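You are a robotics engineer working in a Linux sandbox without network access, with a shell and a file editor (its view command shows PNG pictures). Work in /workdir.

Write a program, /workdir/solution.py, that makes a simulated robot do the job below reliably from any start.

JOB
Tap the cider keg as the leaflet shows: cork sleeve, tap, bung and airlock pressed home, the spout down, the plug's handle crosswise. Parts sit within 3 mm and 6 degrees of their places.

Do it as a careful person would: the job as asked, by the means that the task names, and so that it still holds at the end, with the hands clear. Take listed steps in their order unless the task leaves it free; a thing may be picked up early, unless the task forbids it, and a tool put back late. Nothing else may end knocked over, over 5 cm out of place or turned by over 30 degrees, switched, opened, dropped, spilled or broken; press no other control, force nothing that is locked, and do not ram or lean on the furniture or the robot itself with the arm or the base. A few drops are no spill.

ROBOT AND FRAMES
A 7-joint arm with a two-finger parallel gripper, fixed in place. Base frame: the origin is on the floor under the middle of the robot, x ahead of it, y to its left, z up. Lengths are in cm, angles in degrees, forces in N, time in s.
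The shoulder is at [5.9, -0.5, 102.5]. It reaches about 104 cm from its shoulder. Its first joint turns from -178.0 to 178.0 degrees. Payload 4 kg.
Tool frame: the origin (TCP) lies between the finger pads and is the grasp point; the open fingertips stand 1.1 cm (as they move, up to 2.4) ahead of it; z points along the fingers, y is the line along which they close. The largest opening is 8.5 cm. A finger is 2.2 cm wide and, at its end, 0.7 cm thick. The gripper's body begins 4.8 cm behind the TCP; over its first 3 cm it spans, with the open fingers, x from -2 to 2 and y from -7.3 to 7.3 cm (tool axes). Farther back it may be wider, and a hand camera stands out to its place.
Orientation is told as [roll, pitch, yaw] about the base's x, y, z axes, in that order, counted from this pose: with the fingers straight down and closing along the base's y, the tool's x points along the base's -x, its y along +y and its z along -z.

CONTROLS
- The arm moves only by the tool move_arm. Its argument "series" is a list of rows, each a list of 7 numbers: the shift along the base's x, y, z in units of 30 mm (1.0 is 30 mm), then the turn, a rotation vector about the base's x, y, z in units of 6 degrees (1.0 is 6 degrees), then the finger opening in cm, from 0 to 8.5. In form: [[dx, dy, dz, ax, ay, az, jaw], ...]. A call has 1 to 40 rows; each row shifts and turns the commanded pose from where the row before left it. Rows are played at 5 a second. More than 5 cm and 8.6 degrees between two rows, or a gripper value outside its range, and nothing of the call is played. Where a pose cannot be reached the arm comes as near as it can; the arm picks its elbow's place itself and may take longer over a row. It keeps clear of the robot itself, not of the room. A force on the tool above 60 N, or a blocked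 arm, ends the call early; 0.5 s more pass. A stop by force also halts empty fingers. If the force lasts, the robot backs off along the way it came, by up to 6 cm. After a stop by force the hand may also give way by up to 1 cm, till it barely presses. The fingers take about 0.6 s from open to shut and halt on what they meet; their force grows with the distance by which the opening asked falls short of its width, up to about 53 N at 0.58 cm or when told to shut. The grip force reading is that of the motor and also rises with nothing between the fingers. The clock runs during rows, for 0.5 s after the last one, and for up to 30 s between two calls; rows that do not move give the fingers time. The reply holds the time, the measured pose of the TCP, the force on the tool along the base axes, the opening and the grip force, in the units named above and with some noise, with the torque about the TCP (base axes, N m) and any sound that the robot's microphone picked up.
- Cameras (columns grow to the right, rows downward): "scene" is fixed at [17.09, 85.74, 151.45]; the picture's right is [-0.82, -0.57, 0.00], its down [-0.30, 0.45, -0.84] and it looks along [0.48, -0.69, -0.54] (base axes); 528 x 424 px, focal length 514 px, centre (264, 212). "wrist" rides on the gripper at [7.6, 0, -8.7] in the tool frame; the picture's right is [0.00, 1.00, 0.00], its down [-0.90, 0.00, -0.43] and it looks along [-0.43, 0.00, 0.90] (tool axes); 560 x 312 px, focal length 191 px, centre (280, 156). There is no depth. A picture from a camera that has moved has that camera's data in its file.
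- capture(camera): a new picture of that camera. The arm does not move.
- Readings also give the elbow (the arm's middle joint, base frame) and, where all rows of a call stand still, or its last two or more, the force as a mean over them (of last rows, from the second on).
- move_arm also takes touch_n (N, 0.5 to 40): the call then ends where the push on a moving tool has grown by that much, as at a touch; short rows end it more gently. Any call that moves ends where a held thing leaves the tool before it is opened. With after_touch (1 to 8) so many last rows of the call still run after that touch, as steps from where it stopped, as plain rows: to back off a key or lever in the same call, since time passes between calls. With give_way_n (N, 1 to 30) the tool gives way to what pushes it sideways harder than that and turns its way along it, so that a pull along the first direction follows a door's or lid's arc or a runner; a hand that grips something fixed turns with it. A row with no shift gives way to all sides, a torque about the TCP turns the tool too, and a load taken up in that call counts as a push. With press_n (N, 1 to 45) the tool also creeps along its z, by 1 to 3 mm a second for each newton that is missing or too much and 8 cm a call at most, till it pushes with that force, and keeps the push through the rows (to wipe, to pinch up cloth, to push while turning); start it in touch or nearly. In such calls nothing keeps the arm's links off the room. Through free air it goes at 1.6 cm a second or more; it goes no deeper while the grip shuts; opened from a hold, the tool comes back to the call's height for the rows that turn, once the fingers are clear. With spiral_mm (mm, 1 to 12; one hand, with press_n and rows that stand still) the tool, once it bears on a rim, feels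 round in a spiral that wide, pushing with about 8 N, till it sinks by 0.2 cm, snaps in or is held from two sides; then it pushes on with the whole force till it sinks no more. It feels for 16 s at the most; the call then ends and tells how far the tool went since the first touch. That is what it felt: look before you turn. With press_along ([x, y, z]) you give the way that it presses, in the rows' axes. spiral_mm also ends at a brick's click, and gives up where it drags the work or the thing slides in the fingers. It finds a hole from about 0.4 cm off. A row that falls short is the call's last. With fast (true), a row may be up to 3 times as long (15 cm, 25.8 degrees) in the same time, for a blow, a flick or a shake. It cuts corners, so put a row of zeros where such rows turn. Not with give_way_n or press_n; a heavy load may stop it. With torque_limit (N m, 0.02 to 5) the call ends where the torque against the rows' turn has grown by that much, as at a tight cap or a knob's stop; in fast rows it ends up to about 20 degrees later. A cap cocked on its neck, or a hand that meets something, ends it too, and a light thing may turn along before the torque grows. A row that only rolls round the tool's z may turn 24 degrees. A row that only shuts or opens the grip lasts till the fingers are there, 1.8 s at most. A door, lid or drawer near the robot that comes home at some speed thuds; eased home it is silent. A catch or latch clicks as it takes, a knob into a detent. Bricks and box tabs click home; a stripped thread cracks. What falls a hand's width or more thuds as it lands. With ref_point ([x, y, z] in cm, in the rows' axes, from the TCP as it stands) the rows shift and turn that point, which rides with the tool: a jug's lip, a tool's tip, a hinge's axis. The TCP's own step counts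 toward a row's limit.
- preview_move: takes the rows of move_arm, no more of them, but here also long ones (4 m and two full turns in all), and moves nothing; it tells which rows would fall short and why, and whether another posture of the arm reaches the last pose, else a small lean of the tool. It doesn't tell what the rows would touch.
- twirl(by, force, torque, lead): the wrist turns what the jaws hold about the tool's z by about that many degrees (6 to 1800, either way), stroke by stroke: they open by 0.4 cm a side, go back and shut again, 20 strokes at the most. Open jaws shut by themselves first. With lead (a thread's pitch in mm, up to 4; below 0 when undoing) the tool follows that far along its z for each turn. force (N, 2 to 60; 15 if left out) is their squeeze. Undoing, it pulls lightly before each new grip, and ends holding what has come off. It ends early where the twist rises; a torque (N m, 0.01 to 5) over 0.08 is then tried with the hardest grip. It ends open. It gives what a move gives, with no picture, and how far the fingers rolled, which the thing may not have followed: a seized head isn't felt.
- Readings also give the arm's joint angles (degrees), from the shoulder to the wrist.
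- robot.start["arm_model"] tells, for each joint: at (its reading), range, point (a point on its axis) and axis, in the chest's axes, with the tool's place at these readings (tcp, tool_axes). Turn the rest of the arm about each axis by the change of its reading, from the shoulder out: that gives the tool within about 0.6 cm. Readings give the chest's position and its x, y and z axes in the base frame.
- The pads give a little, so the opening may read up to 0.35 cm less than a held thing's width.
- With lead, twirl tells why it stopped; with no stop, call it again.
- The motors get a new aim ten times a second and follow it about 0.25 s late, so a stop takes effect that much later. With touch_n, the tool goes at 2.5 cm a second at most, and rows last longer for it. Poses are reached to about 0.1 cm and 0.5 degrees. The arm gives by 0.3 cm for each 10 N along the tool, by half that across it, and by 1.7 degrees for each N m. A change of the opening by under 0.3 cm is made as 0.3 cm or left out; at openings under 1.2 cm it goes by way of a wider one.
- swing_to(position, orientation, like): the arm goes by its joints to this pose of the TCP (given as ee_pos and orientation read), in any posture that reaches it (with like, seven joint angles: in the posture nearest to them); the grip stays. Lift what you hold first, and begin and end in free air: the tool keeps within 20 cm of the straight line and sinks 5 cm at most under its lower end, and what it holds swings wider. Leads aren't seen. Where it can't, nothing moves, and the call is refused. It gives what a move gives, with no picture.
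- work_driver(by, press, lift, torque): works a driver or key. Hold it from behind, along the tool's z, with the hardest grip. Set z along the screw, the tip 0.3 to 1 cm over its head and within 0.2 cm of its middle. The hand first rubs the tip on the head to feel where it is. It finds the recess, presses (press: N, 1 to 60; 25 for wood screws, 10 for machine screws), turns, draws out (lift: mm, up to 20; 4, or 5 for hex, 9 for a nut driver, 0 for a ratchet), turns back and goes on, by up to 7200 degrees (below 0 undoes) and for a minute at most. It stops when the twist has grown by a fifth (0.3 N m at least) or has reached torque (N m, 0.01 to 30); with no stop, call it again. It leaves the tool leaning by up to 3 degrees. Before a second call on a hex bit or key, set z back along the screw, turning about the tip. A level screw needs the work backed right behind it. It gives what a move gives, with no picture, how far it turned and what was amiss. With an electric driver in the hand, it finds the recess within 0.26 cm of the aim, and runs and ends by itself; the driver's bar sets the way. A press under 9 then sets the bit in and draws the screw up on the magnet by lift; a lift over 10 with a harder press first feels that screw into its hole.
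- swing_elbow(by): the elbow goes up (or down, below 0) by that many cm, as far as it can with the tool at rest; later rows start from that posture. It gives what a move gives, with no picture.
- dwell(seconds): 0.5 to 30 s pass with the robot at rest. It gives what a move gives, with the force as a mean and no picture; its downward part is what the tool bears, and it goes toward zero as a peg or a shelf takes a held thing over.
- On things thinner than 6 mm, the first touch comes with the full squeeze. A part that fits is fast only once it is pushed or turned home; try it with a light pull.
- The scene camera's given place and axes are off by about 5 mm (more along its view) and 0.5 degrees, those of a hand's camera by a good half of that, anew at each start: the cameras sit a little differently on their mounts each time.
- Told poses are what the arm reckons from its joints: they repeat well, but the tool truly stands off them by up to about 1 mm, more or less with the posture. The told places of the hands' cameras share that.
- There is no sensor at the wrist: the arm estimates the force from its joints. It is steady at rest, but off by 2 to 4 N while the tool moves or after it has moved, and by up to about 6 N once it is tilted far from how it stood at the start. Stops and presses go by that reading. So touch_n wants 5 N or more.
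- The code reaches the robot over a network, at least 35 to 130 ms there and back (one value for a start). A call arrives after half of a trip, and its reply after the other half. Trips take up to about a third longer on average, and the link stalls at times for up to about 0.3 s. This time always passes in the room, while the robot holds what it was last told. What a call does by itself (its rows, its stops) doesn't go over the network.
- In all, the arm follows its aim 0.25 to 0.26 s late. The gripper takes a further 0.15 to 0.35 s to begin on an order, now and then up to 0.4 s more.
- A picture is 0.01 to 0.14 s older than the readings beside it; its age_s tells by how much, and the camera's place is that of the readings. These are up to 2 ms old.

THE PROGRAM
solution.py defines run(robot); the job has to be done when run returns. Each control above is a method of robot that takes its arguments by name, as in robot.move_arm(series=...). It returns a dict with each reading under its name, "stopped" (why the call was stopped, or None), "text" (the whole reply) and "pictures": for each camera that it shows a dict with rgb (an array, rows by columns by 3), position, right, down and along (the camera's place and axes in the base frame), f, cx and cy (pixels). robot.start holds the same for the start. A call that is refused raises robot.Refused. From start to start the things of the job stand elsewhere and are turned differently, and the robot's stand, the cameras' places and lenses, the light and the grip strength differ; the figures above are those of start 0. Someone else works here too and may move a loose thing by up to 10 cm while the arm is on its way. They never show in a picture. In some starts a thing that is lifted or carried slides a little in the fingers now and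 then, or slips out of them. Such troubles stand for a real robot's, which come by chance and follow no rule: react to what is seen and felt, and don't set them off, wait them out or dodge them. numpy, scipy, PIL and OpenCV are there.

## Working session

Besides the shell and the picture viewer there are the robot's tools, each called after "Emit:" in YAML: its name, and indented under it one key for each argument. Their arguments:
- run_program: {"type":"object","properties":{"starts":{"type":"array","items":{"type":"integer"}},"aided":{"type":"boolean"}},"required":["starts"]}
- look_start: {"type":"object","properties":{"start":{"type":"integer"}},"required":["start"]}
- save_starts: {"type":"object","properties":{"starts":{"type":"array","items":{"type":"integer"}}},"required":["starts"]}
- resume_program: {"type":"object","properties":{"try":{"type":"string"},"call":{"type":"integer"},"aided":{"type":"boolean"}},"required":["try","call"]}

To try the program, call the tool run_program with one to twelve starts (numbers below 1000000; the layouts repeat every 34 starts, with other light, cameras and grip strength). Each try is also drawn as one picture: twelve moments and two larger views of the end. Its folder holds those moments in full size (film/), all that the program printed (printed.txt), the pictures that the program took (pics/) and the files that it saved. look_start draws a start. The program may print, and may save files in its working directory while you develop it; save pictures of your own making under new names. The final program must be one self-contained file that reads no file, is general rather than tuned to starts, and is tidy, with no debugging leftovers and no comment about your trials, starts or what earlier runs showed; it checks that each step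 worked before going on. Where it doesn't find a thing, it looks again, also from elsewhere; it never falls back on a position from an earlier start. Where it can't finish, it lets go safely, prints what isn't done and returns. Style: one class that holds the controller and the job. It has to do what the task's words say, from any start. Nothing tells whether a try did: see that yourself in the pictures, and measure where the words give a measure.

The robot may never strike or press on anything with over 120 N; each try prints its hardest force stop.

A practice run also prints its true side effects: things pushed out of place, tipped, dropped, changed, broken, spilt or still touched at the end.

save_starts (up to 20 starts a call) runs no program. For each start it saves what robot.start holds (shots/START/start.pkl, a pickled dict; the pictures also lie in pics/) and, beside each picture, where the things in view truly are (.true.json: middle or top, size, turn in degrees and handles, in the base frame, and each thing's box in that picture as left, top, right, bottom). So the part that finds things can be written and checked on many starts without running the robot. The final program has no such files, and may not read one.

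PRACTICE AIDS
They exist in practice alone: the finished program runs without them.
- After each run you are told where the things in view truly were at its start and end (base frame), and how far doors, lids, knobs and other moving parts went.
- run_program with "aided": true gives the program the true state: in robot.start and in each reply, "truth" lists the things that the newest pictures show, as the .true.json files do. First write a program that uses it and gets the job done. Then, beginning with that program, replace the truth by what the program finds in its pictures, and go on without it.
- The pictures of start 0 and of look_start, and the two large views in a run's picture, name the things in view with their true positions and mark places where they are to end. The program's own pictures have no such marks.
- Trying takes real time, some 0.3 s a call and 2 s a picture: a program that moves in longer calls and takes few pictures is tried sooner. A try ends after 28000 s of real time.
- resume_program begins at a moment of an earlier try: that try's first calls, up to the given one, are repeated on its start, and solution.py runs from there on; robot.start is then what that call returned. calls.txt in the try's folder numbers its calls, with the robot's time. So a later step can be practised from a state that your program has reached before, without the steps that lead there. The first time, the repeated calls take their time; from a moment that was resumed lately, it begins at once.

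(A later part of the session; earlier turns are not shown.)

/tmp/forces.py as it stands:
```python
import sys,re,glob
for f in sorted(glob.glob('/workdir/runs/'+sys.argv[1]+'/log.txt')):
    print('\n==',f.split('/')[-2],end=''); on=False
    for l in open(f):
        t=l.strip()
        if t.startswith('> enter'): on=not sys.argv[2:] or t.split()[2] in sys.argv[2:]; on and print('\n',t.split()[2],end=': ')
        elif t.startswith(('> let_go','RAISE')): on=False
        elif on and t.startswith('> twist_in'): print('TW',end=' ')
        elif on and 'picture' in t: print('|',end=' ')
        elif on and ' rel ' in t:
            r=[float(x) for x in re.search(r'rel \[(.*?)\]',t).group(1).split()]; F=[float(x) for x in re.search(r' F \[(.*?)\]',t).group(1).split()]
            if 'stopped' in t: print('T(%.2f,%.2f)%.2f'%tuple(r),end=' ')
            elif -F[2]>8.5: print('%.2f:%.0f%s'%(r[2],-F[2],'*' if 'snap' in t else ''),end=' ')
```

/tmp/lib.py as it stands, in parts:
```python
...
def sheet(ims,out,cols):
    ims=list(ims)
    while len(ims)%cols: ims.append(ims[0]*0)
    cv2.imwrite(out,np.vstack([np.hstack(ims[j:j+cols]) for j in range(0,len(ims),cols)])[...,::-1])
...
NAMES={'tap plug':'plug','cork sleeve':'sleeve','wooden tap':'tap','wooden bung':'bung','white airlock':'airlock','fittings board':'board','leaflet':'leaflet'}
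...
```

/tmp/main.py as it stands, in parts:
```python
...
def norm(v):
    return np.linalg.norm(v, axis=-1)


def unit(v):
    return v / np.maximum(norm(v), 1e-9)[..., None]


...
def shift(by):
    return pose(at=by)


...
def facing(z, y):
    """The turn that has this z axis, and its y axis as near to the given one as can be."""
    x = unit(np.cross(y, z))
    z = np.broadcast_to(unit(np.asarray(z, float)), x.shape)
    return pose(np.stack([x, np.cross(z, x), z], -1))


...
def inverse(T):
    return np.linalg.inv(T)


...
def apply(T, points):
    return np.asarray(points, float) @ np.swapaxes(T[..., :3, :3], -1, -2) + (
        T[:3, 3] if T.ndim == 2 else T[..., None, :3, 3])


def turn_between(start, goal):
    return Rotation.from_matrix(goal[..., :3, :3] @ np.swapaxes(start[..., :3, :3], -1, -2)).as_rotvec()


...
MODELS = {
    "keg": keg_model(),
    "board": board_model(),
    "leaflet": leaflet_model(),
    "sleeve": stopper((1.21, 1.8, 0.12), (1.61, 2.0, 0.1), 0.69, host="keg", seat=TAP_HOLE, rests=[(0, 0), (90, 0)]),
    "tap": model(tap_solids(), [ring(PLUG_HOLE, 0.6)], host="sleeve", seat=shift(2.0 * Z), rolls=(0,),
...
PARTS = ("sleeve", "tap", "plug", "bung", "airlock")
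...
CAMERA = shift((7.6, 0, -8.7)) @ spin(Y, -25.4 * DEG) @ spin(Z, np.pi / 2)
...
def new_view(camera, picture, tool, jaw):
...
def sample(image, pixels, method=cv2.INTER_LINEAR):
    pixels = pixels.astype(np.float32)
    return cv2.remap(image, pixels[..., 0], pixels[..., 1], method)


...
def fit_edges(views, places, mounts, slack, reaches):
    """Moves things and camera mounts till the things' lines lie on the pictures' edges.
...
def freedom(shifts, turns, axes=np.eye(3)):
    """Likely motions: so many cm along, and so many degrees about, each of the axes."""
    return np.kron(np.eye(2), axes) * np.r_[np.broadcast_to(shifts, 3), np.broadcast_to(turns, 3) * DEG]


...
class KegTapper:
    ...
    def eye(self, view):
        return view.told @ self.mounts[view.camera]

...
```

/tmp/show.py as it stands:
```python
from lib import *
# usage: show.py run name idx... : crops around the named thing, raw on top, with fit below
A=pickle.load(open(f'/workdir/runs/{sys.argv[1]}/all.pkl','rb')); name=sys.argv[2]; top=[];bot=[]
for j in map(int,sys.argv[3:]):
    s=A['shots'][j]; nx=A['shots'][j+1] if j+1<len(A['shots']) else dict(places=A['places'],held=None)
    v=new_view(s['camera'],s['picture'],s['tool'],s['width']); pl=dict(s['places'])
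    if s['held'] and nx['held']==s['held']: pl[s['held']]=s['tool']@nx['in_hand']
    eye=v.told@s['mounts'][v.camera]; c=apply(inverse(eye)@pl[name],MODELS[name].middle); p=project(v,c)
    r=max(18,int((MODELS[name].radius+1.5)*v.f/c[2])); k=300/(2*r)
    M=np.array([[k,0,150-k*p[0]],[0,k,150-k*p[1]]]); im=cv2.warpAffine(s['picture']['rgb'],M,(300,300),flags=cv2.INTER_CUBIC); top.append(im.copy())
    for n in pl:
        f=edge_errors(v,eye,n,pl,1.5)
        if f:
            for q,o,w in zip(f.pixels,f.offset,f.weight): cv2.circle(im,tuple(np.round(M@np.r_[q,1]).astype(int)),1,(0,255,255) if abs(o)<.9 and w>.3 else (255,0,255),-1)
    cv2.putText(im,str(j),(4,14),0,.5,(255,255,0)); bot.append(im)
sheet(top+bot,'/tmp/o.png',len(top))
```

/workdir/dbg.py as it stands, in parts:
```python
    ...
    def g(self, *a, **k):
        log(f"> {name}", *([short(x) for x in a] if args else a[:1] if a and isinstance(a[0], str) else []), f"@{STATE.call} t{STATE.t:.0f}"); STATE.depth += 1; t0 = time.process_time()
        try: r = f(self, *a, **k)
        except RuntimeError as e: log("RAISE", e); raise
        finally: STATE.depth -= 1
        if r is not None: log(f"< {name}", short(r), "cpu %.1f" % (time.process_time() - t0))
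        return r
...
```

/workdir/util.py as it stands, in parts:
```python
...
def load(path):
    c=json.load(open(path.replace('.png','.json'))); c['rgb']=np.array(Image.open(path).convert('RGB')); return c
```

```bash
cd /workdir && grep -l "spiral_mm" runs/*/solution.py | head; python /tmp/forces.py 027_start36 bung | cut -c1-1300; python /tmp/forces.py 027_start51 plug | cut -c1-900; cat /tmp/exphead.py | head -40
```

```text
runs/007_start0/solution.py

== 027_start36
 bung: | T(0.02,-0.08)1.68 1.67:11 1.68:16 1.61:23 | T(0.22,-0.06)1.57 1.53:9 1.49:15 1.48:21 | T(-0.28,-0.05)1.91 1.91:14 1.91:21 | T(0.15,0.16)1.74 1.73:9 1.71:15 1.71:20 | T(-0.07,-0.20)1.68 1.67:14 1.51:17 1.50:22 | T(-0.07,0.24)1.69 1.69:13 1.69:19 | T(0.14,-0.05)1.58 1.50:14 1.49:20 | T(0.49,0.04)1.88 1.87:14 1.86:18 | T(0.37,0.35)1.72 1.72:10 1.71:15 1.67:22 | T(-0.00,0.47)1.70 1.70:9 1.70:15 1.70:21 | T(-0.17,0.34)1.84 1.84:10 1.84:16 1.83:22 | T(-0.42,0.16)1.89 1.89:9 1.89:16 1.90:20 | T(-0.37,-0.17)1.78 1.79:11 1.78:17 1.79:22 | T(-0.29,-0.48)1.85 1.84:10 1.85:17 1.85:22 | T(0.09,-0.56)1.57 1.57:9 1.57:15 1.52:21 | T(0.27,-0.24)1.56 1.56:10 1.55:15 1.54:19 
 bung: | T(0.08,-0.02)1.21 TW T(-0.08,-0.20)1.13 1.12:10 0.95:13 0.49:13 0.32:16 0.11:18 T(-0.17,-0.28)0.61 0.60:11 0.61:16 

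== 027_start51
 plug: | T(0.08,-0.02)2.21 2.20:15 2.19:24 2.09:33 | T(0.18,0.03)2.46 2.45:11 1.93:11 1.81:17 1.71:26 1.69:33 1.69:9 
import numpy as np
np.set_printoptions(precision=2, suppress=True, linewidth=200)
def run(robot):
    def pic(name="bung", cam="wrist"):
        r=robot.capture(camera=cam)
        print("pic",[(t["centre"],t["yaw"],t["tilt"]) for t in r.get("truth") or [] if name in t["name"]])
    def show(r, tag=""):
        print(tag, np.array(r["ee_pos"]), np.array(r["orientation"]), "w", r["grip_width"], "F", np.array(r.get("mean force") or r["wrist_force"]), "Tz", r["wrist_torque"][2], (r["stopped"] or "")[:40], r.get("heard") or "")
        return r
    def mv(d, jaw=0, n=1, tag="", rot=(0,0,0), **k): return show(robot.move_arm(series=[[d[0]/3/n,d[1]/3/n,d[2]/3/n,rot[0]/6/n,rot[1]/6/n,rot[2]/6/n,jaw]]*n, **k), tag)
```

```bash
cd /workdir && grep -n "spiral_mm" -B6 -A6 runs/007_start0/solution.py | cut -c1-200 | head -50; cut -c1-260 runs/007_start0/printed.txt | head -40; awk '/> fit plug/,/> find plug/' runs/027_start51/log.txt | cut -c1-140 | grep "picture\|in hand\|rel"
```

```text
96-    R=tilt(0,25); z=R[:,2]; off=np.array([-1.2,0,-.4])-z*tip(3.2)
97-    p=np.array([51.62,25.62,76.4])+off
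98-    a.go(jaw=5); a.visit(p+[0,0,5],R,108); a.shot(); a.go(p,step=1,hold=2); a.log('at'); a.shot(); a.go(jaw=0,hold=2); a.log('shut'); a.go(p+[0,0,4],step=1); truth(a)
99-    hole=np.array([69.42-10.4,-2,84.])
100-    a.visit(hole+off-X*4,R,108); a.log('pre'); truth(a)
101-    a.go(hole+off-X*2.1,step=1,hold=2); a.log('near'); truth(a)
102:    press(a,X,10,spiral_mm=4); truth(a)
103-    for n in (20,30,40,45): press(a,X,n); truth(a)
104-    a.go(a.mp-X*.5,hold=2); a.log('relax'); a.go(jaw=5,hold=2); a.log('open'); a.go(a.p-X*4,step=1); truth(a)
105-    a.save()
swing like [  15.   15.  -33.   90. -150.  -61.  -57.] t 12.4 pos [49.48, 25.64, 108.0] cmd [ 49.44  25.62 108.  ] ori [0.1, -25.1, -0.2] [  0. -25.  -0.] F [1.7, -0.8, 1.6] T [-0.09, 0.32, -0.12] w 5.03 0.2 q [15.1, 15.4, -32.7, 90.4, -150.1, -61.3, -56.8] st
at t 17.3 pos [49.44, 25.59, 78.11] cmd [49.44 25.62 78.11] ori [0.0, -25.1, -0.2] [  0. -25.  -0.] F [0.8, -1.0, 0.1] T [0.01, 0.12, -0.06] w 5.03 0.2 q [37.6, 39.9, -3.5, 116.2, -102.2, -18.6, -114.1] stop None
shut t 18.9 pos [49.46, 25.59, 78.12] cmd [49.44 25.62 78.11] ori [0.0, -25.2, -0.2] [  0. -25.  -0.] F [0.9, -1.0, 0.3] T [0.01, 0.15, -0.06] w 3.2 52.6 q [37.6, 39.9, -3.5, 116.2, -102.2, -18.6, -114.0] stop None
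    tap plug [67.9, 18.7, 76.5] 30.0 0
    cork sleeve [51.5, 25.6, 80.4] -90.0 90
    wooden tap [52.3, 15.6, 78.1] -90.0 90
    wooden bung [58.7, 37.9, 75.7] -142.0 0
    white airlock [66.3, 11.9, 75.6] -178.0 88
swing like [ -62.   15.  -72.   99. -158.  -52.  -17.] t 28.0 pos [52.77, -2.0, 108.02] cmd [ 52.84  -2.   108.  ] ori [0.1, -24.7, 0.1] [  0. -25.  -0.] F [1.0, -2.1, 1.3] T [0.14, 0.06, -0.01] w 3.2 53.1 q [-61.4, 15.2, -71.7, 98.9, -158.5, -52.7, -16.0] sto
pre t 30.0 pos [52.86, -1.98, 85.7] cmd [52.84 -2.   85.71] ori [0.0, -25.1, 0.1] [  0. -25.  -0.] F [-1.5, -1.1, 1.4] T [-0.03, -0.12, -0.1] w 3.2 52.9 q [-23.6, 27.6, -26.5, 123.7, -117.1, -12.2, -57.3] stop None
    tap plug [67.9, 18.7, 76.5] 30.0 0
    cork sleeve [54.9, -2.0, 84.0] -90.0 90
    wooden tap [52.3, 15.6, 78.1] -90.0 90
    wooden bung [58.7, 37.9, 75.7] -142.0 0
    white airlock [66.3, 11.9, 75.6] -178.0 88
near t 31.4 pos [54.72, -1.96, 85.65] cmd [54.74 -2.   85.71] ori [0.0, -25.1, 0.1] [  0. -25.  -0.] F [1.0, -2.9, 0.8] T [0.2, 0.08, -0.01] w 3.2 52.8 q [-24.5, 29.9, -28.7, 120.3, -118.8, -14.7, -55.1] stop None
    tap plug [67.9, 18.7, 76.5] 30.0 0
    cork sleeve [56.8, -1.9, 84.0] -90.0 90
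    wooden tap [52.3, 15.6, 78.1] -90.0 90
    wooden bung [58.7, 37.9, 75.7] -142.0 0
    white airlock [66.3, 11.9, 75.6] -178.0 88
PRESS 10 {'spiral_mm': 4} time_s: 50.0 | ee_pos: [56.75, -2.05, 85.78] | orientation: [-1.5, -22.3, 0.9] | wrist_force: [-4.4, -1.6, 0.6] | mean force: [-6.4, -1.53, 0.68] | wrist_torque: [0.07, 0.24, -0.11] | grip_width: 3.2 | finger_force: 53.1 | the tool we
    tap plug [67.9, 18.7, 76.5] 30.0 0
    cork sleeve [58.7, -2.0, 84.0] -90.0 89
    wooden tap [52.3, 15.6, 78.1] -90.0 90
    wooden bung [58.7, 37.9, 75.7] -142.0 0
    white airlock [66.3, 11.9, 75.6] -178.0 88
PRESS 20 {} time_s: 51.6 | ee_pos: [56.84, -2.05, 85.75] | orientation: [-1.6, -21.5, 0.9] | wrist_force: [-19.8, -1.3, 5.5] | mean force: [-17.02, -1.22, 4.63] | wrist_torque: [0.03, 0.36, -0.19] | grip_width: 3.2 | finger_force: 52.3
    tap plug [67.9, 18.7, 76.5] 30.0 0
    cork sleeve [58.8, -2.0, 84.0] -90.0 89
    wooden tap [52.3, 15.6, 78.1] -90.0 90
    wooden bung [58.7, 37.9, 75.7] -142.0 0
    white airlock [66.3, 11.9, 75.6] -178.0 88
PRESS 30 {} time_s: 53.2 | ee_pos: [56.89, -2.04, 85.71] | orientation: [-1.7, -20.8, 1.0] | wrist_force: [-29.3, 0.1, 8.9] | mean force: [-28.17, -0.14, 8.63] | wrist_torque: [0.09, 0.46, -0.23] | grip_width: 3.2 | finger_force: 52.6
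    tap plug [67.9, 18.7, 76.5] 30.0 0
    cork sleeve [58.8, -2.0, 84.0] -90.0 90
    wooden tap [52.3, 15.6, 78.1] -90.0 90
    wooden bung [58.7, 37.9, 75.7] -142.0 0
    white airlock [66.3, 11.9, 75.6] -178.0 88
PRESS 40 {} time_s: 54.8 | ee_pos: [57.13, -2.02, 85.73] | orientation: [-1.9, -20.3, 0.7] | wrist_force: [-42.2, 1.7, 13.6] | mean force: [-37.47, 1.06, 12.39] | wrist_torque: [-0.28, 0.62, -0.25] | grip_width: 3.2 | finger_force: 52.7 | heard: snap
        #111 picture wrist no 16
        #118 picture wrist no 17
        in hand plug shift [-0.1   0.03 -0.17] turn [ 0.39 -1.31 -0.94] None err [-0.4  -0.02 -0.23]
      #126 [37.75 12.63 91.47] w4.00 rel [-0.    0.    4.12] F [-0.1   1.2   1.71]   
      #127 picture wrist no 18
      in hand plug shift [ 0.44  0.08 -0.03] turn [ 0.1   4.24 -0.61] None err [-0.13  0.12 -0.09]
      #128 [38.05 12.74 90.32] w4.00 rel [-0.01 -0.01  2.99] F [1.26 1.28 0.75]   
      #129 [38.06 12.86 89.55] w4.00 rel [ 0.08 -0.02  2.21] F [0.64 0.09 0.77] stopped in row 5: the force on the tool changed by  
        #130 [38.07 12.85 89.54] w4.00 rel [ 0.07 -0.03  2.2 ] F [  0.07  -3.31 -15.12]   
        #131 [38.05 12.86 89.53] w4.00 rel [ 0.08 -0.02  2.19] F [  0.58  -2.93 -24.15]   
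        #132 [37.93 12.86 89.43] w3.96 rel [0.08 0.09 2.09] F [  0.56  -3.23 -33.46]   
        #133 [37.96 12.86 89.46] w3.96 rel [0.08 0.07 2.12] F [-0.74  2.11 -3.97]   
      #134 [38.03 12.63 91.18] w3.96 rel [-0.07  0.03  3.85] F [0.15 0.4  0.89]   
      #135 picture wrist no 19
      in hand plug shift [ 0.29  0.02 -0.22] turn [ -0.58 -16.32   0.35] None err [-0.42  0.15  0.  ]
      #136 [38.7  13.01 89.9 ] w3.96 rel [0.23 0.09 3.  ] F [-0.19  2.5   1.31]   
      #137 [38.76 12.99 89.36] w3.96 rel [0.18 0.03 2.46] F [ 0.5   2.79 -1.32] stopped in row 5: the force on the tool changed by  
        #138 [38.77 12.99 89.35] w3.96 rel [0.18 0.02 2.45] F [  0.99   3.08 -10.75]   
        #139 [38.83 12.92 88.83] w3.96 rel [ 0.08 -0.04  1.93] F [  1.47   2.47 -10.97]   
        #140 [38.82 12.91 88.71] w3.96 rel [ 0.07 -0.03  1.81] F [  1.49   2.37 -17.18]   
        #141 [38.81 12.9  88.61] w3.96 rel [ 0.06 -0.03  1.71] F [ -0.18   2.09 -25.62]   
      #142 [38.8  12.89 88.59] w3.96 rel [ 0.05 -0.02  1.69] F [ -0.34   0.59 -33.12]   
      #143 [38.8  12.92 88.6 ] w3.96 rel [ 0.07 -0.02  1.69] F [ 1.26  2.37 -8.86]   
    #154 picture wrist no 20
    #161 picture wrist no 21
```

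```bash
cd /tmp && sed -i 's/pl=dict(s\[.places.\])/pl={**A["shots"][j-3]["places"],**s["places"]} if j>8 else dict(s["places"])/' show.py && OMP_NUM_THREADS=1 python show.py 027_start51 plug 17 18 19 20 21; grep -o "the tool went.*" /workdir/runs/007_start0/printed.txt | head -3 | cut -c1-400
```

```text
the tool went since the first touch: [0.07, -0.01, 0.1]
```

View /tmp/o.png

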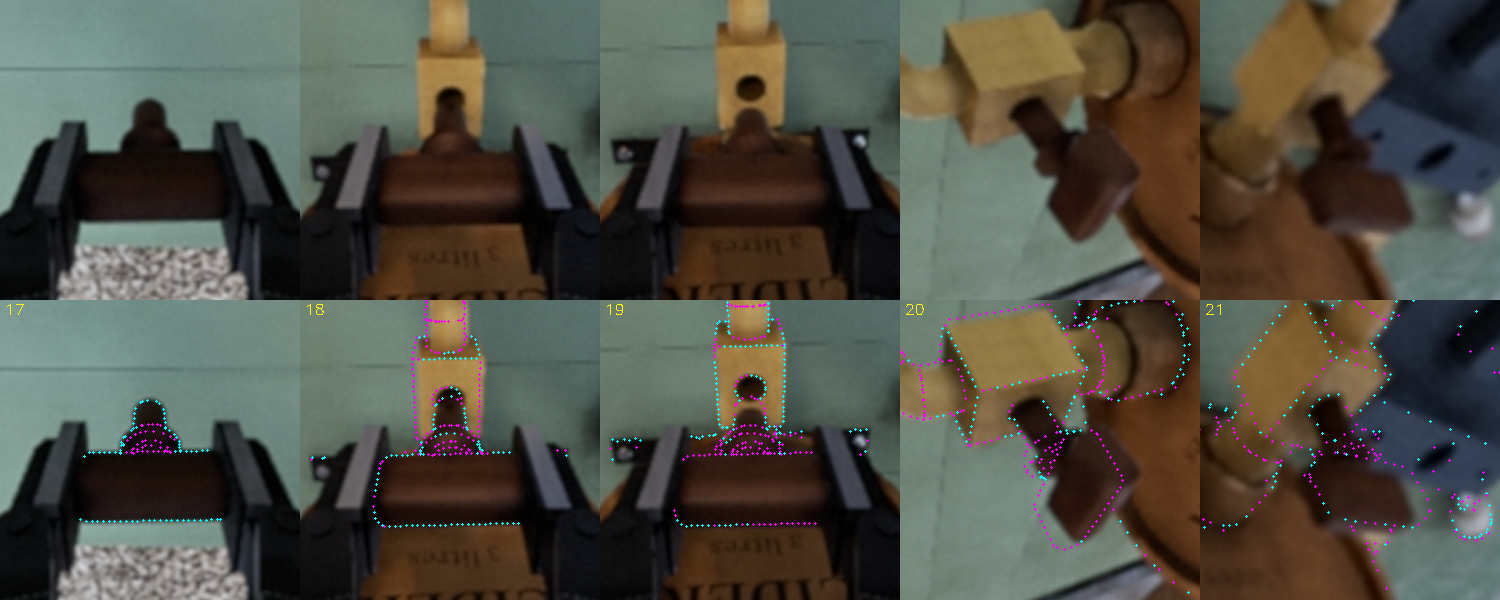

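```bash
cd /tmp && cat > t_e.py <<'EOF'
from lib import *
D=[]
for f in sorted(glob.glob('/workdir/runs/02[67]_*/all.pkl')):
    A=pickle.load(open(f,'rb')); S=A['shots']; row=[]
    for j,s in enumerate(S):
        if s['camera']!='wrist': continue
        p=s['picture']; told=shift(p['position'])@facing(np.array(p['along'],float),np.array(p['down'],float)); rel=inverse(s['tool'])@told
        row.append((j,*rel[:3,3],*np.degrees(turn_between(CAMERA,rel)),p.get('age_s',0),cv2.Laplacian(cv2.GaussianBlur(p['rgb'][...,1],(0,0),.8),cv2.CV_32F).std()))
    row=np.array(row); d=row[:,1:7]-np.median(row[:,1:7],0); e=norm(d[:,:3])+0.3*norm(d[:,3:])
    print(f.split('/')[-2],len(row),'dev pct',np.percentile(e,[50,90,100]),'age',row[:,7].min(),row[:,7].max(),'worst',row[np.argsort(-e)[:3],0])
    if 'start51' in f: print(np.c_[row[:,0],d,row[:,7:]][12:20]); sheet([S[20]['picture']['rgb'],S[21]['picture']['rgb']],'/tmp/o.png',2)
EOF
python t_e.py; sed -n '150,161p' /workdir/runs/027_start51/calls.txt
```

```text
026_start0 37 dev pct [0.12 0.19 0.22] age 0.083 0.115 worst [15. 27. 23.]
026_start1 87 dev pct [0.11 0.22 0.28] age 0.022 0.055 worst [ 55.  97. 105.]
026_start41 71 dev pct [0.12 0.14 0.17] age 0.023 0.056 worst [59. 39. 50.]
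026_start42 48 dev pct [0.12 0.16 0.17] age 0.021 0.054 worst [39. 42. 18.]
027_start36 71 dev pct [0.12 0.17 0.32] age 0.106 0.139 worst [42.  2. 70.]
027_start39 37 dev pct [0.14 0.23 0.26] age 0.106 0.136 worst [18. 22. 30.]
027_start45 43 dev pct [0.11 0.16 0.17] age 0.093 0.124 worst [25.  2.  7.]
027_start50 86 dev pct [0.14 0.2  0.22] age 0.021 0.053 worst [ 87.  89. 101.]
027_start51 126 dev pct [0.14 0.21 0.25] age 0.019 0.052 worst [ 85.  72. 209.]
[[14.   -0.06 -0.05 -0.05 -0.   -0.04 -0.05  0.04  6.07]
 [15.    0.07  0.11  0.03  0.06  0.03 -0.03  0.04  4.52]
 [16.   -0.17 -0.06 -0.   -0.14 -0.01 -0.01  0.03  5.55]
 [17.   -0.14 -0.05 -0.03 -0.05 -0.   -0.01  0.04  5.29]
 [18.    0.06  0.08  0.03  0.03  0.03  0.07  0.03  6.18]
 [19.    0.07  0.1   0.    0.08  0.02 -0.01  0.04  5.45]
 [20.   -0.   -0.05 -0.05  0.03  0.   -0.03  0.02  6.2 ]
 [21.   -0.    0.15 -0.    0.02  0.09 -0.07  0.05  4.74]]
027_start52 44 dev pct [0.14 0.18 0.21] age 0.023 0.054 worst [44. 41.  3.]
027_start53 87 dev pct [0.13 0.2  0.24] age 0.084 0.116 worst [ 8. 64. 30.]
027_start56 80 dev pct [0.13 0.19 0.24] age 0.016 0.049 worst [100.  84.  69.]
027_start57 11 dev pct [0.08 0.22 0.23] age 0.021 0.048 worst [ 3.  2. 10.]
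027_start58 38 dev pct [0.19 0.24 0.25] age 0.02 0.053 worst [ 2. 22. 38.]
027_start62 115 dev pct [0.12 0.16 0.2 ] age 0.017 0.05 worst [59. 63. 15.]
027_start63 55 dev pct [0.12 0.17 0.21] age 0.023 0.056 worst [45. 46.  3.]
150 278.0 s swing_to
151 280.4 s swing_to
152 282.9 s swing_to
153 284.5 s swing_to
154 284.5 s capture
155 285.8 s swing_to
156 287.8 s swing_to
157 290.1 s swing_to
158 292.1 s swing_to
159 294.1 s swing_to
160 294.9 s swing_to
161 295.1 s capture
```

View /tmp/o.png

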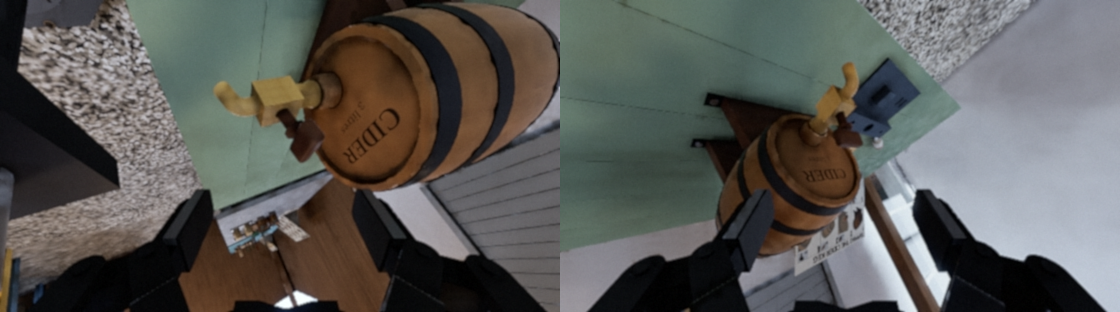

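```bash
cd /tmp && cat > t_f.py <<'EOF'
from lib import *
import main
from multiprocessing import Pool
def make(gam,sig):
    def tones(rgb): return cv2.GaussianBlur((rgb.astype(np.float32)/128)**gam*128/gam*.5,(0,0),sig)
    def nearest_edges(view, pixels, normals, reach):
        steps = np.arange(-reach - 1.5, reach + 1.6, 0.5)
        line = pixels[:, None] + steps[:, None] * normals[:, None]
        aside = (normals[:, ::-1] * (1, -1))[:, None]
        t = sum(sample(view.tones, line + k * aside, cv2.INTER_CUBIC) for k in (-1, 0, 1)) / 3
        level=(np.maximum(t,0).mean((1,2),keepdims=True)*gam*2/128)**(1/gam)+.03
        change = norm((t[:, 2:] - t[:, :-2])*level**(.5-gam))
        before, here, after, steps = change[:, :-2], change[:, 1:-1], change[:, 2:], steps[2:-2]
        merit = np.where((here >= after) & (here > before), np.minimum(here, 40) * np.exp(-1.4 * (steps / reach) ** 2), 0)
        best = np.arange(len(merit)), merit.argmax(1)
        before, here, after = before[best], here[best], after[best]
        offset = steps[best[1]] + np.clip(0.25 * (before - after) / np.minimum(before - 2 * here + after, -1e-6), -0.5, 0.5)
        return offset, np.clip((here - 4) / 16, 0, 1) * (merit[best] > 0)
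    return tones,nearest_edges
VAR=[(.5,.6),(1,.6),(1.5,.6),(2.2,.6),(1,.3)]
def job(f):
    A=pickle.load(open(f,'rb')); S=A['shots']; out=[]; seen={}
    for j,s in enumerate(S[:-1]):
        if s['camera']!='wrist': continue
        if s['held']: n=s['held']; kind='hand'; g=S[j+1]['in_hand']; start=s['tool']@g
        elif S[j+1]['held'] and S[j+1]['held'] in s['places']: n=S[j+1]['held']; kind='pre'; start=s['places'][n]
        else: continue
        seen[n,kind]=seen.get((n,kind),0)+1
        t=[x for x in s['truth'] if NAMES[x['name']]==n]
        if not t or seen[n,kind]>2: continue
        v=new_view('wrist',s['picture'],s['tool'],s['width']); eye=v.told@s['mounts']['wrist']; row=[]
        for var in VAR:
            tones,main.nearest_edges=make(*var); v.tones=tones(s['picture']['rgb'])
            slack=freedom((0.3,0.15,0.3),(1,6,1),g[:3,:3].T) if kind=='hand' else freedom(.25,4)
            pl,_,sup=fit_edges([v],{**s['places'],n:start},s['mounts'],{n:slack},(5,3,2,1.5,1.5))
            m=apply(pl[n],MODELS[n].middle); e=m-t[0]['centre']; sight=unit(m-eye[:3,3]); row.append((e@sight,norm(e-(e@sight)*sight),sup[n]))
        out.append((f.split('/')[-2],n,kind,np.array(row)))
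    return out
if __name__=='__main__':
    with Pool(2) as p: R=sum(p.map(job,sorted(glob.glob('/workdir/runs/02[67]_*/all.pkl'))),[])
    print(VAR)
    for kind in ('pre','hand'):
        for n in PARTS:
            a=np.array([r[3] for r in R if r[1]==n and r[2]==kind]); print(kind,'%-7s'%n,len(a),'mean',a[...,0].mean(0),'sd',a[...,0].std(0),'perp',a[...,1].mean(0),'sup',a[...,2].mean(0))
EOF
OMP_NUM_THREADS=1 python t_f.py
```

```text
[(0.5, 0.6), (1, 0.6), (1.5, 0.6), (2.2, 0.6), (1, 0.3)]
pre sleeve  17 mean [-0.18 -0.1  -0.02  0.08 -0.11] sd [0.16 0.12 0.08 0.07 0.13] perp [0.12 0.12 0.12 0.12 0.12] sup [0.86 0.86 0.87 0.86 0.87]
pre tap     15 mean [-0.33 -0.2  -0.11 -0.03 -0.19] sd [0.25 0.15 0.1  0.07 0.16] perp [0.13 0.13 0.13 0.13 0.13] sup [0.68 0.69 0.69 0.69 0.71]
pre plug    19 mean [ 0.02 -0.05 -0.1  -0.16 -0.05] sd [0.15 0.12 0.11 0.1  0.13] perp [0.13 0.13 0.13 0.12 0.13] sup [0.79 0.79 0.77 0.75 0.81]
pre bung    15 mean [-0.03 -0.    0.03  0.08 -0.02] sd [0.2  0.19 0.2  0.22 0.18] perp [0.12 0.12 0.12 0.12 0.12] sup [0.8  0.8  0.79 0.76 0.84]
pre airlock 12 mean [-0.18 -0.12 -0.08  0.   -0.12] sd [0.14 0.13 0.14 0.12 0.13] perp [0.12 0.12 0.11 0.11 0.12] sup [0.87 0.88 0.88 0.85 0.91]
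hand sleeve  31 mean [-0.03 -0.04 -0.04 -0.05 -0.03] sd [0.18 0.15 0.11 0.1  0.14] perp [0.12 0.12 0.12 0.12 0.12] sup [0.79 0.77 0.76 0.74 0.81]
hand tap     29 mean [-0.03 -0.02 -0.01  0.01 -0.02] sd [0.09 0.08 0.07 0.06 0.08] perp [0.11 0.1  0.1  0.1  0.1 ] sup [0.59 0.59 0.59 0.58 0.63]
hand plug    28 mean [ 0.   -0.08 -0.17 -0.21 -0.09] sd [0.25 0.22 0.21 0.23 0.21] perp [0.15 0.14 0.14 0.14 0.14] sup [0.73 0.7  0.67 0.65 0.74]
hand bung    26 mean [-0.03 -0.04 -0.04 -0.03 -0.03] sd [0.17 0.15 0.13 0.12 0.15] perp [0.12 0.12 0.12 0.12 0.12] sup [0.78 0.79 0.78 0.76 0.84]
hand airlock 24 mean [ 0.01  0.   -0.01 -0.01  0.01] sd [0.21 0.23 0.23 0.24 0.22] perp [0.12 0.12 0.12 0.11 0.12] sup [0.81 0.82 0.81 0.8  0.85]
```

```bash
cd /workdir && ls && cat build.sh && wc -l src/* && cat src/a_geometry.py
```

```text
P.pkl
P2.pkl
P3.pkl
base.py
build.sh
crop.py
dbg.py
dbg_rec.py
fitdev.py
pics
runs
shapes.py
shots
solution.py
src
src_v1
src_v2
start0
t1.py
t2.py
t3.py
t4.py
t5.py
util.py
#!/bin/sh
cd /workdir && cat src/[a-y]_*.py $1 > solution.py && cd /tmp && mkdir -p chk && cd chk && python -c "import sys; sys.path.insert(0,'/workdir'); import solution"
  274 src/a_geometry.py
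  256 src/b_vision.py
  121 src/c_arm.py
   88 src/d_grasps.py
  709 src/e_class.py
 1448 total
"""Taps the cider keg: cork sleeve, tap, plug, bung and airlock, in the leaflet's order.

Lengths are in cm, forces in N and angles in radians unless said otherwise. A pose is a 4 x 4 matrix.
A part's own frame has its origin at the shoulder that seats, with z pointing out of the hole.
"""
from contextlib import suppress
from functools import lru_cache
from itertools import islice, product
from types import SimpleNamespace as Record

import cv2
import numpy as np
from scipy.spatial import ConvexHull
from scipy.spatial.transform import Rotation

X, Y, Z = np.eye(3)
DEG = np.pi / 180
TABLE = 74.0
FINGERS_DOWN = np.diag([-1.0, 1.0, -1.0])
WIDE_OPEN = 8.5
MAST = np.array([-6.0, 18.0])


# ---------------------------------------------------------------- poses

def norm(v):
    return np.linalg.norm(v, axis=-1)


def unit(v):
    return v / np.maximum(norm(v), 1e-9)[..., None]


def pose(turn=np.eye(3), at=(0, 0, 0)):
    turn, at = np.asarray(turn, float), np.asarray(at, float)
    out = np.zeros(np.broadcast_shapes(turn.shape[:-2], at.shape[:-1]) + (4, 4))
    out[..., :3, :3], out[..., :3, 3], out[..., 3, 3] = turn, at, 1
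    return out


def shift(by):
    return pose(at=by)


def spin(axis, angle):
    vectors = np.asarray(angle, float)[..., None] * axis
    turns = Rotation.from_rotvec(vectors.reshape(-1, 3)).as_matrix()
    return pose(turns.reshape(vectors.shape + (3,)))


def facing(z, y):
    """The turn that has this z axis, and its y axis as near to the given one as can be."""
    x = unit(np.cross(y, z))
    z = np.broadcast_to(unit(np.asarray(z, float)), x.shape)
    return pose(np.stack([x, np.cross(z, x), z], -1))


def twist(step):
    return pose(Rotation.from_rotvec(step[3:]).as_matrix(), step[:3])


def inverse(T):
    return np.linalg.inv(T)


def about(place, motion):
    """A motion that is given in the frame of a place, in the base frame."""
    return place @ motion @ inverse(place)


def apply(T, points):
    return np.asarray(points, float) @ np.swapaxes(T[..., :3, :3], -1, -2) + (
        T[:3, 3] if T.ndim == 2 else T[..., None, :3, 3])


def turn_between(start, goal):
    return Rotation.from_matrix(goal[..., :3, :3] @ np.swapaxes(start[..., :3, :3], -1, -2)).as_rotvec()


def circle(count):
    return np.arange(count) * 2 * np.pi / count


def heading(angle):
    return np.stack([np.cos(angle), np.sin(angle), np.zeros_like(angle)], -1)


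def bearing(v):
    return np.arctan2(v[1], v[0])


def slope(azimuth, elevation):
    return np.cos(elevation)[..., None] * heading(azimuth) + np.sin(elevation)[..., None] * Z


def grid(*axes):
    return np.stack(np.meshgrid(*axes, indexing="ij"), -1).reshape(-1, len(axes)).astype(float)


# ---------------------------------------------------------------- shapes

def box(x, y, z):
    return grid(x, y, z)


def lathe(*profile, sides=24):
    """Corners of a body of revolution about z, from (radius, height) pairs."""
    return np.vstack([radius * heading(circle(sides)) + height * Z for radius, height in profile])


def solid(*corners, colour=None):
    """The convex hull of the corners, with its planes and the two planes that meet in each edge."""
    corners = np.vstack(corners)
    hull = ConvexHull(corners)
    face, side = np.nonzero(hull.neighbors > np.arange(len(hull.neighbors))[:, None])
    left, right = hull.equations[face], hull.equations[hull.neighbors[face, side]]
    bend = (left[:, :3] * right[:, :3]).sum(1)
    real = bend < 0.99999
    ends = np.stack([hull.simplices[face, (side + 1) % 3], hull.simplices[face, (side + 2) % 3]], 1)
    return Record(corners=corners[hull.vertices], faces=corners[hull.simplices], edges=corners[ends[real]],
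                  left=left[real], right=right[real], sharp=bend[real] < 0.4,
                  planes=np.unique(hull.equations.round(5), axis=0), colour=colour)


def skin(body, pitch):
    """Points all over a solid's surface, about a pitch apart; corners and edges come first."""
    count = int(np.ptp(body.corners, axis=0).max() / pitch * 2) + 2
    shares = grid(*[np.linspace(0, 1, count)] * 2)
    shares = np.column_stack([shares, 1 - shares.sum(1)])[shares.sum(1) <= 1]
    along = np.linspace(0, 1, count)[:, None, None]
    points = np.vstack([body.corners, *(along * body.edges[:, 0] + (1 - along) * body.edges[:, 1]),
                        *(shares @ body.faces)])
    return points[np.unique(np.round(points / pitch), axis=0, return_index=True)[1]]


def ring(place, radius, radial=False):
    """A circle marked on a surface: its line segments and the surface's normal at each."""
    out = heading(circle(32)) @ place[:3, :3].T
    points = place[:3, 3] + radius * out
    return np.stack([points, np.roll(points, -1, 0)], 1), out if radial else np.tile(place[:3, 2], (32, 1))


def model(solids, marks=(), bulk=None, spots=(), snaps=True, twists=0, **more):
    """Solids, marks and printed spots are what a camera sees of a thing; the hand keeps clear of its bulk."""
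    corners = np.vstack([body.corners for body in solids])
    middle = (corners.min(0) + corners.max(0)) / 2
    bulk = bulk or solids
    pitch = max(0.5, norm(corners - middle).max() / 8)
    return Record(solids=solids, marks=marks, bulk=bulk, painted=[*solids, *spots], corners=corners, middle=middle,
                  radius=norm(corners - middle).max(), skin=np.vstack([skin(body, pitch) for body in bulk]),
                  snaps=snaps, twists=twists, **more)


def keg_model():
    """The keg on its cradle: origin on the table under the bung hole, x from the tap's head to the back."""
    def girth(x):
        return 8.32 - 1.31 * (x / 11) ** 2

    def staves(xs, sides):
        return apply(axis, lathe(*[(girth(x), x) for x in xs], sides=sides))

    axis = shift(13.5 * Z) @ facing(X, Z)
    cradle = [solid(box((x - 1.05, x + 1.05), (-7.96, 7.96), (0,)), box((x - 1.05, x + 1.05), (-6.27, 6.27), (8,)))
              for x in (-5, 5)]
    feet = [solid(box((x - 1.15, x + 1.15), (-9.95, 9.95), (0, 0.2))) for x in (-5, 5)]
    rim = lathe((6.2, -11), (7.05, -11), (6.2, -10), (7.25, -10), sides=16).reshape(4, 16, 3)
    chime = [solid(apply(axis, rim[:, [k - 1, k]].reshape(-1, 3))) for k in range(16)]
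    marks = [ring(axis @ shift(side * x * Z), girth(x) + 0.05, radial=True)
             for x in (4.19, 5.81, 8.98, 10.61) for side in (-1, 1)]
    marks += [ring(TAP_HOLE, 1.17), ring(TAP_HOLE, 1.79), ring(shift(21.72 * Z), 1.47)]
    return model([solid(staves(np.linspace(-11, 11, 11), 48), colour="wood")] + cradle + feet, marks,
                 [solid(staves((-10.4, -7, -3, 0, 3, 7, 11), 20))] + chime + cradle + feet)


def board_model():
    """The board that the tap and the sleeve lie on: origin on the table, x towards its rail."""
    blocks = [((-8, 8), (-10, 10), (0, 0.8)), ((3.17, 8), (-10, 10), (0, 3.38)),
              ((-4.29, -1.19), (-5.27, -2.73), (0.8, 3.2))]
    holes = [ring(shift((5.57, y, 3.38)), radius) for y, radius in ((-7, 0.63), (0, 1.52), (7, 0.52))]
    return model([solid(box(*block), colour="blue") for block in blocks], holes)


def leaflet_model():
    """The leaflet on its stand: origin on the table under the middle of its lower edge, x to its back."""
    slope = shift(0.2 * Z) @ spin(Y, -62 * DEG)
    sheet = apply(slope, box((0, 30.3), (-21, 21), (-0.3, 0)))
    drawings = [solid(apply(slope, lathe((size, 0), (size, 0.1), sides=8) + (x, y, 0)), colour="walnut")
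                for x, y, size in ((20.5, 15.3, 4.3), (6.5, -5, 4.3), (8, -15.3, 3.3))]
    return model([solid(sheet, colour="paper")], bulk=[solid(sheet, box((0, 20), (-21, 21), (0,)))], spots=drawings)


def tap_solids():
    bends = ((0, 5.81, 0), (0, 6.97, 10), (-0.48, 7.5, 50), (-1.2, 7.73, 82), (-2.3, 7.97, 90))
    discs = [apply(shift((0, y, z)) @ spin(X, angle * DEG), lathe((0.79, 0), sides=16)) for y, z, angle in bends]
    pieces = [lathe((0.53, -2.6), (0.73, -2.3), (0.73, 0)), lathe((1.16, 0), (1.26, 0.3), (1.11, 1.05)),
              lathe((1.14, 1.05), (1.14, 2.2)), box((-1.31, 1.31), (-1.4, 1.4), (2.2, 5.8))]
    return [solid(piece, colour="wood") for piece in pieces + [np.vstack(discs[k:k + 2]) for k in range(4)]]


def plug_solids():
    handle = np.vstack([box((-1.72, 1.72), (-0.54, 0.54), (0.86, 2.34)), box((-1.95, 1.95), (-0.31, 0.31), (0.86, 2.34)),
                        box((-1.72, 1.72), (-0.31, 0.31), (0.63, 2.57))])
    pieces = [lathe((0.38, -2.53), (0.53, -2.23), (0.53, 0)), lathe((0.91, 0), (0.91, 0.37)),
              lathe((0.6, 0.37), (0.6, 0.63)), handle]
    return [solid(piece, colour="walnut") for piece in pieces]


def stopper(nose, head, bore, **more):
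    """A stepped stopper with a bore; nose and head are each (radius, length, chamfer)."""
    (r0, l0, c0), (r1, l1, c1) = nose, head
    solids = [solid(lathe((r0 - c0, -l0), (r0, c0 - l0), (r0, 0), sides=32), colour="wood"),
              solid(lathe((r1, 0), (r1, l1 - c1), (r1 - c1, l1), sides=32), colour="wood")]
    marks = [ring(shift(l1 * Z), bore), ring(shift(-l0 * Z) @ spin(X, np.pi), bore)]
    return model(solids, marks, nose=l0, back=l1, holds=[(None, 2 * r1, 0.0, l1 - c1, 0)], rolls=None, **more)


def airlock_solids():
    white = [lathe((0.38, -1.96), (0.53, -1.56), (0.53, 0)), lathe((0.9, 0), (0.9, 0.42)),
             lathe((0.9, 0.42), (1.64, 1.05), (1.64, 4.42), sides=32)]
    cap = lathe((1.67, 4.42), (1.67, 5.29), (1.52, 5.44), sides=32)
    return [solid(piece, colour="white") for piece in white] + [solid(cap, colour="red")]


# A part goes into its host at "seat", given in the host's frame; "rolls" are its right turns about its own
# axis (None: any). "nose" is the length that goes in and "back" the height of the face that can be pressed.
# Each of its "holds" is (the roll of the closing line or None for any, width, from height, to height), and
# each of its "rests" the (tilt, roll), in degrees, at which it can be laid down; the better ones come first.
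TAP_HOLE = shift((-10.4, 0, 10)) @ facing(-X, Z)
PLUG_HOLE = shift((0, 1.4, 4.0)) @ facing(Y, Z)
MODELS = {
    "keg": keg_model(),
    "board": board_model(),
    "leaflet": leaflet_model(),
    "sleeve": stopper((1.21, 1.8, 0.12), (1.61, 2.0, 0.1), 0.69, host="keg", seat=TAP_HOLE, rests=[(0, 0), (90, 0)]),
    "tap": model(tap_solids(), [ring(PLUG_HOLE, 0.6)], host="sleeve", seat=shift(2.0 * Z), rolls=(0,),
                 nose=2.6, back=5.8, rests=[(90, 0), (90, 180)],
                 holds=[(0, 2.62, 2.2, 5.8, 0.6), (np.pi / 2, 2.8, 2.2, 5.8, 0.6), (None, 2.45, 0.1, 1.5, 0)]),
    "plug": model(plug_solids(), host="tap", seat=PLUG_HOLE, rolls=(0, np.pi), nose=2.53, back=2.57, snaps=False,
                  rests=[(95, 90), (0, 0), (90, 45)], holds=[(0, 3.95, 0.7, 2.5, 0), (np.pi / 2, 1.08, 0.7, 2.5, 1.0)]),
    "bung": stopper((1.45, 1.6, 0.19), (2.0, 1.8, 0.17), 0.52, host="keg", seat=shift(21.8 * Z), rests=[(0, 0), (90, 0)],
                    twists=2),
    "airlock": model(airlock_solids(), host="bung", seat=shift(1.8 * Z), rolls=None, nose=1.96, back=5.44,
                     rests=[(90, 0)], holds=[(None, 3.3, 1.05, 5.3, 0)]),
}
FIXTURES = ("keg", "board", "leaflet")
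PARTS = ("sleeve", "tap", "plug", "bung", "airlock")


def fingertip(jaw):
    """How far ahead of the TCP the fingertips stand at this opening."""
    return np.sqrt(5.75 ** 2 - (jaw / 2 - 0.57) ** 2) - 3.33


def finger_solids(jaw):
    tip, half, knuckle = fingertip(jaw), jaw / 2, 6.2 + 0.08 * jaw
    pieces = [
        [box((-1.1, 1.1), (half, half + 0.75), (tip - 3.8, tip))],
        [box((-0.8, 0.8), (half + 0.5, half + 1.25), (tip - 1.9,)),
         box((-1.4, 1.4), (half + 0.2, half + 3.1), (tip - 5.7, tip - 4.6))],
        [box((-1.95, 1.95), (half + 0.1, half + 1.4), (tip - 5.1, tip - 3.9)), box((-1.95, 1.95), (0.7, 2), (-8.4, -7.2))],
        [box((-1.4, 1.4), (half + 1.8, half + 3.1), (tip - 5.7, tip - 4.6)),
         box((-1.4, 1.4), (knuckle - 1.5, knuckle), (tip - 10.2 + 0.14 * (WIDE_OPEN - jaw), tip - 8.2)),
         box((-1.4, 1.4), (3,), (-9.2,))],
    ]
    return [solid(np.vstack(piece) * (1, side, 1)) for piece in pieces for side in (-1, 1)]


CAMERA = shift((7.6, 0, -8.7)) @ spin(Y, -25.4 * DEG) @ spin(Z, np.pi / 2)
PALM = solid(box((-2.2, 2.2), (-3.2, 3.2), (-6.1,)), lathe((3.9, -9), (4.0, -14), sides=12))
WRIST = [solid(lathe((4.4, -13), (4.7, -31), sides=12)),
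         solid(apply(CAMERA, box((-2.3, 2.3), (-1.7, 1.7), (-2.7, 0.2)))),
         solid(box((3,), (-1.2, 1.2), (-13.5, -11.5)), box((8.5,), (-1.2, 1.2), (-11.5, -10))),
         solid(box((3, 7.5), (-4.7, 4.7), (-17.5, -13.8))),
         solid(box((-5.7, -3), (-1.5, 1.5), (-13, -8.5)))]
```

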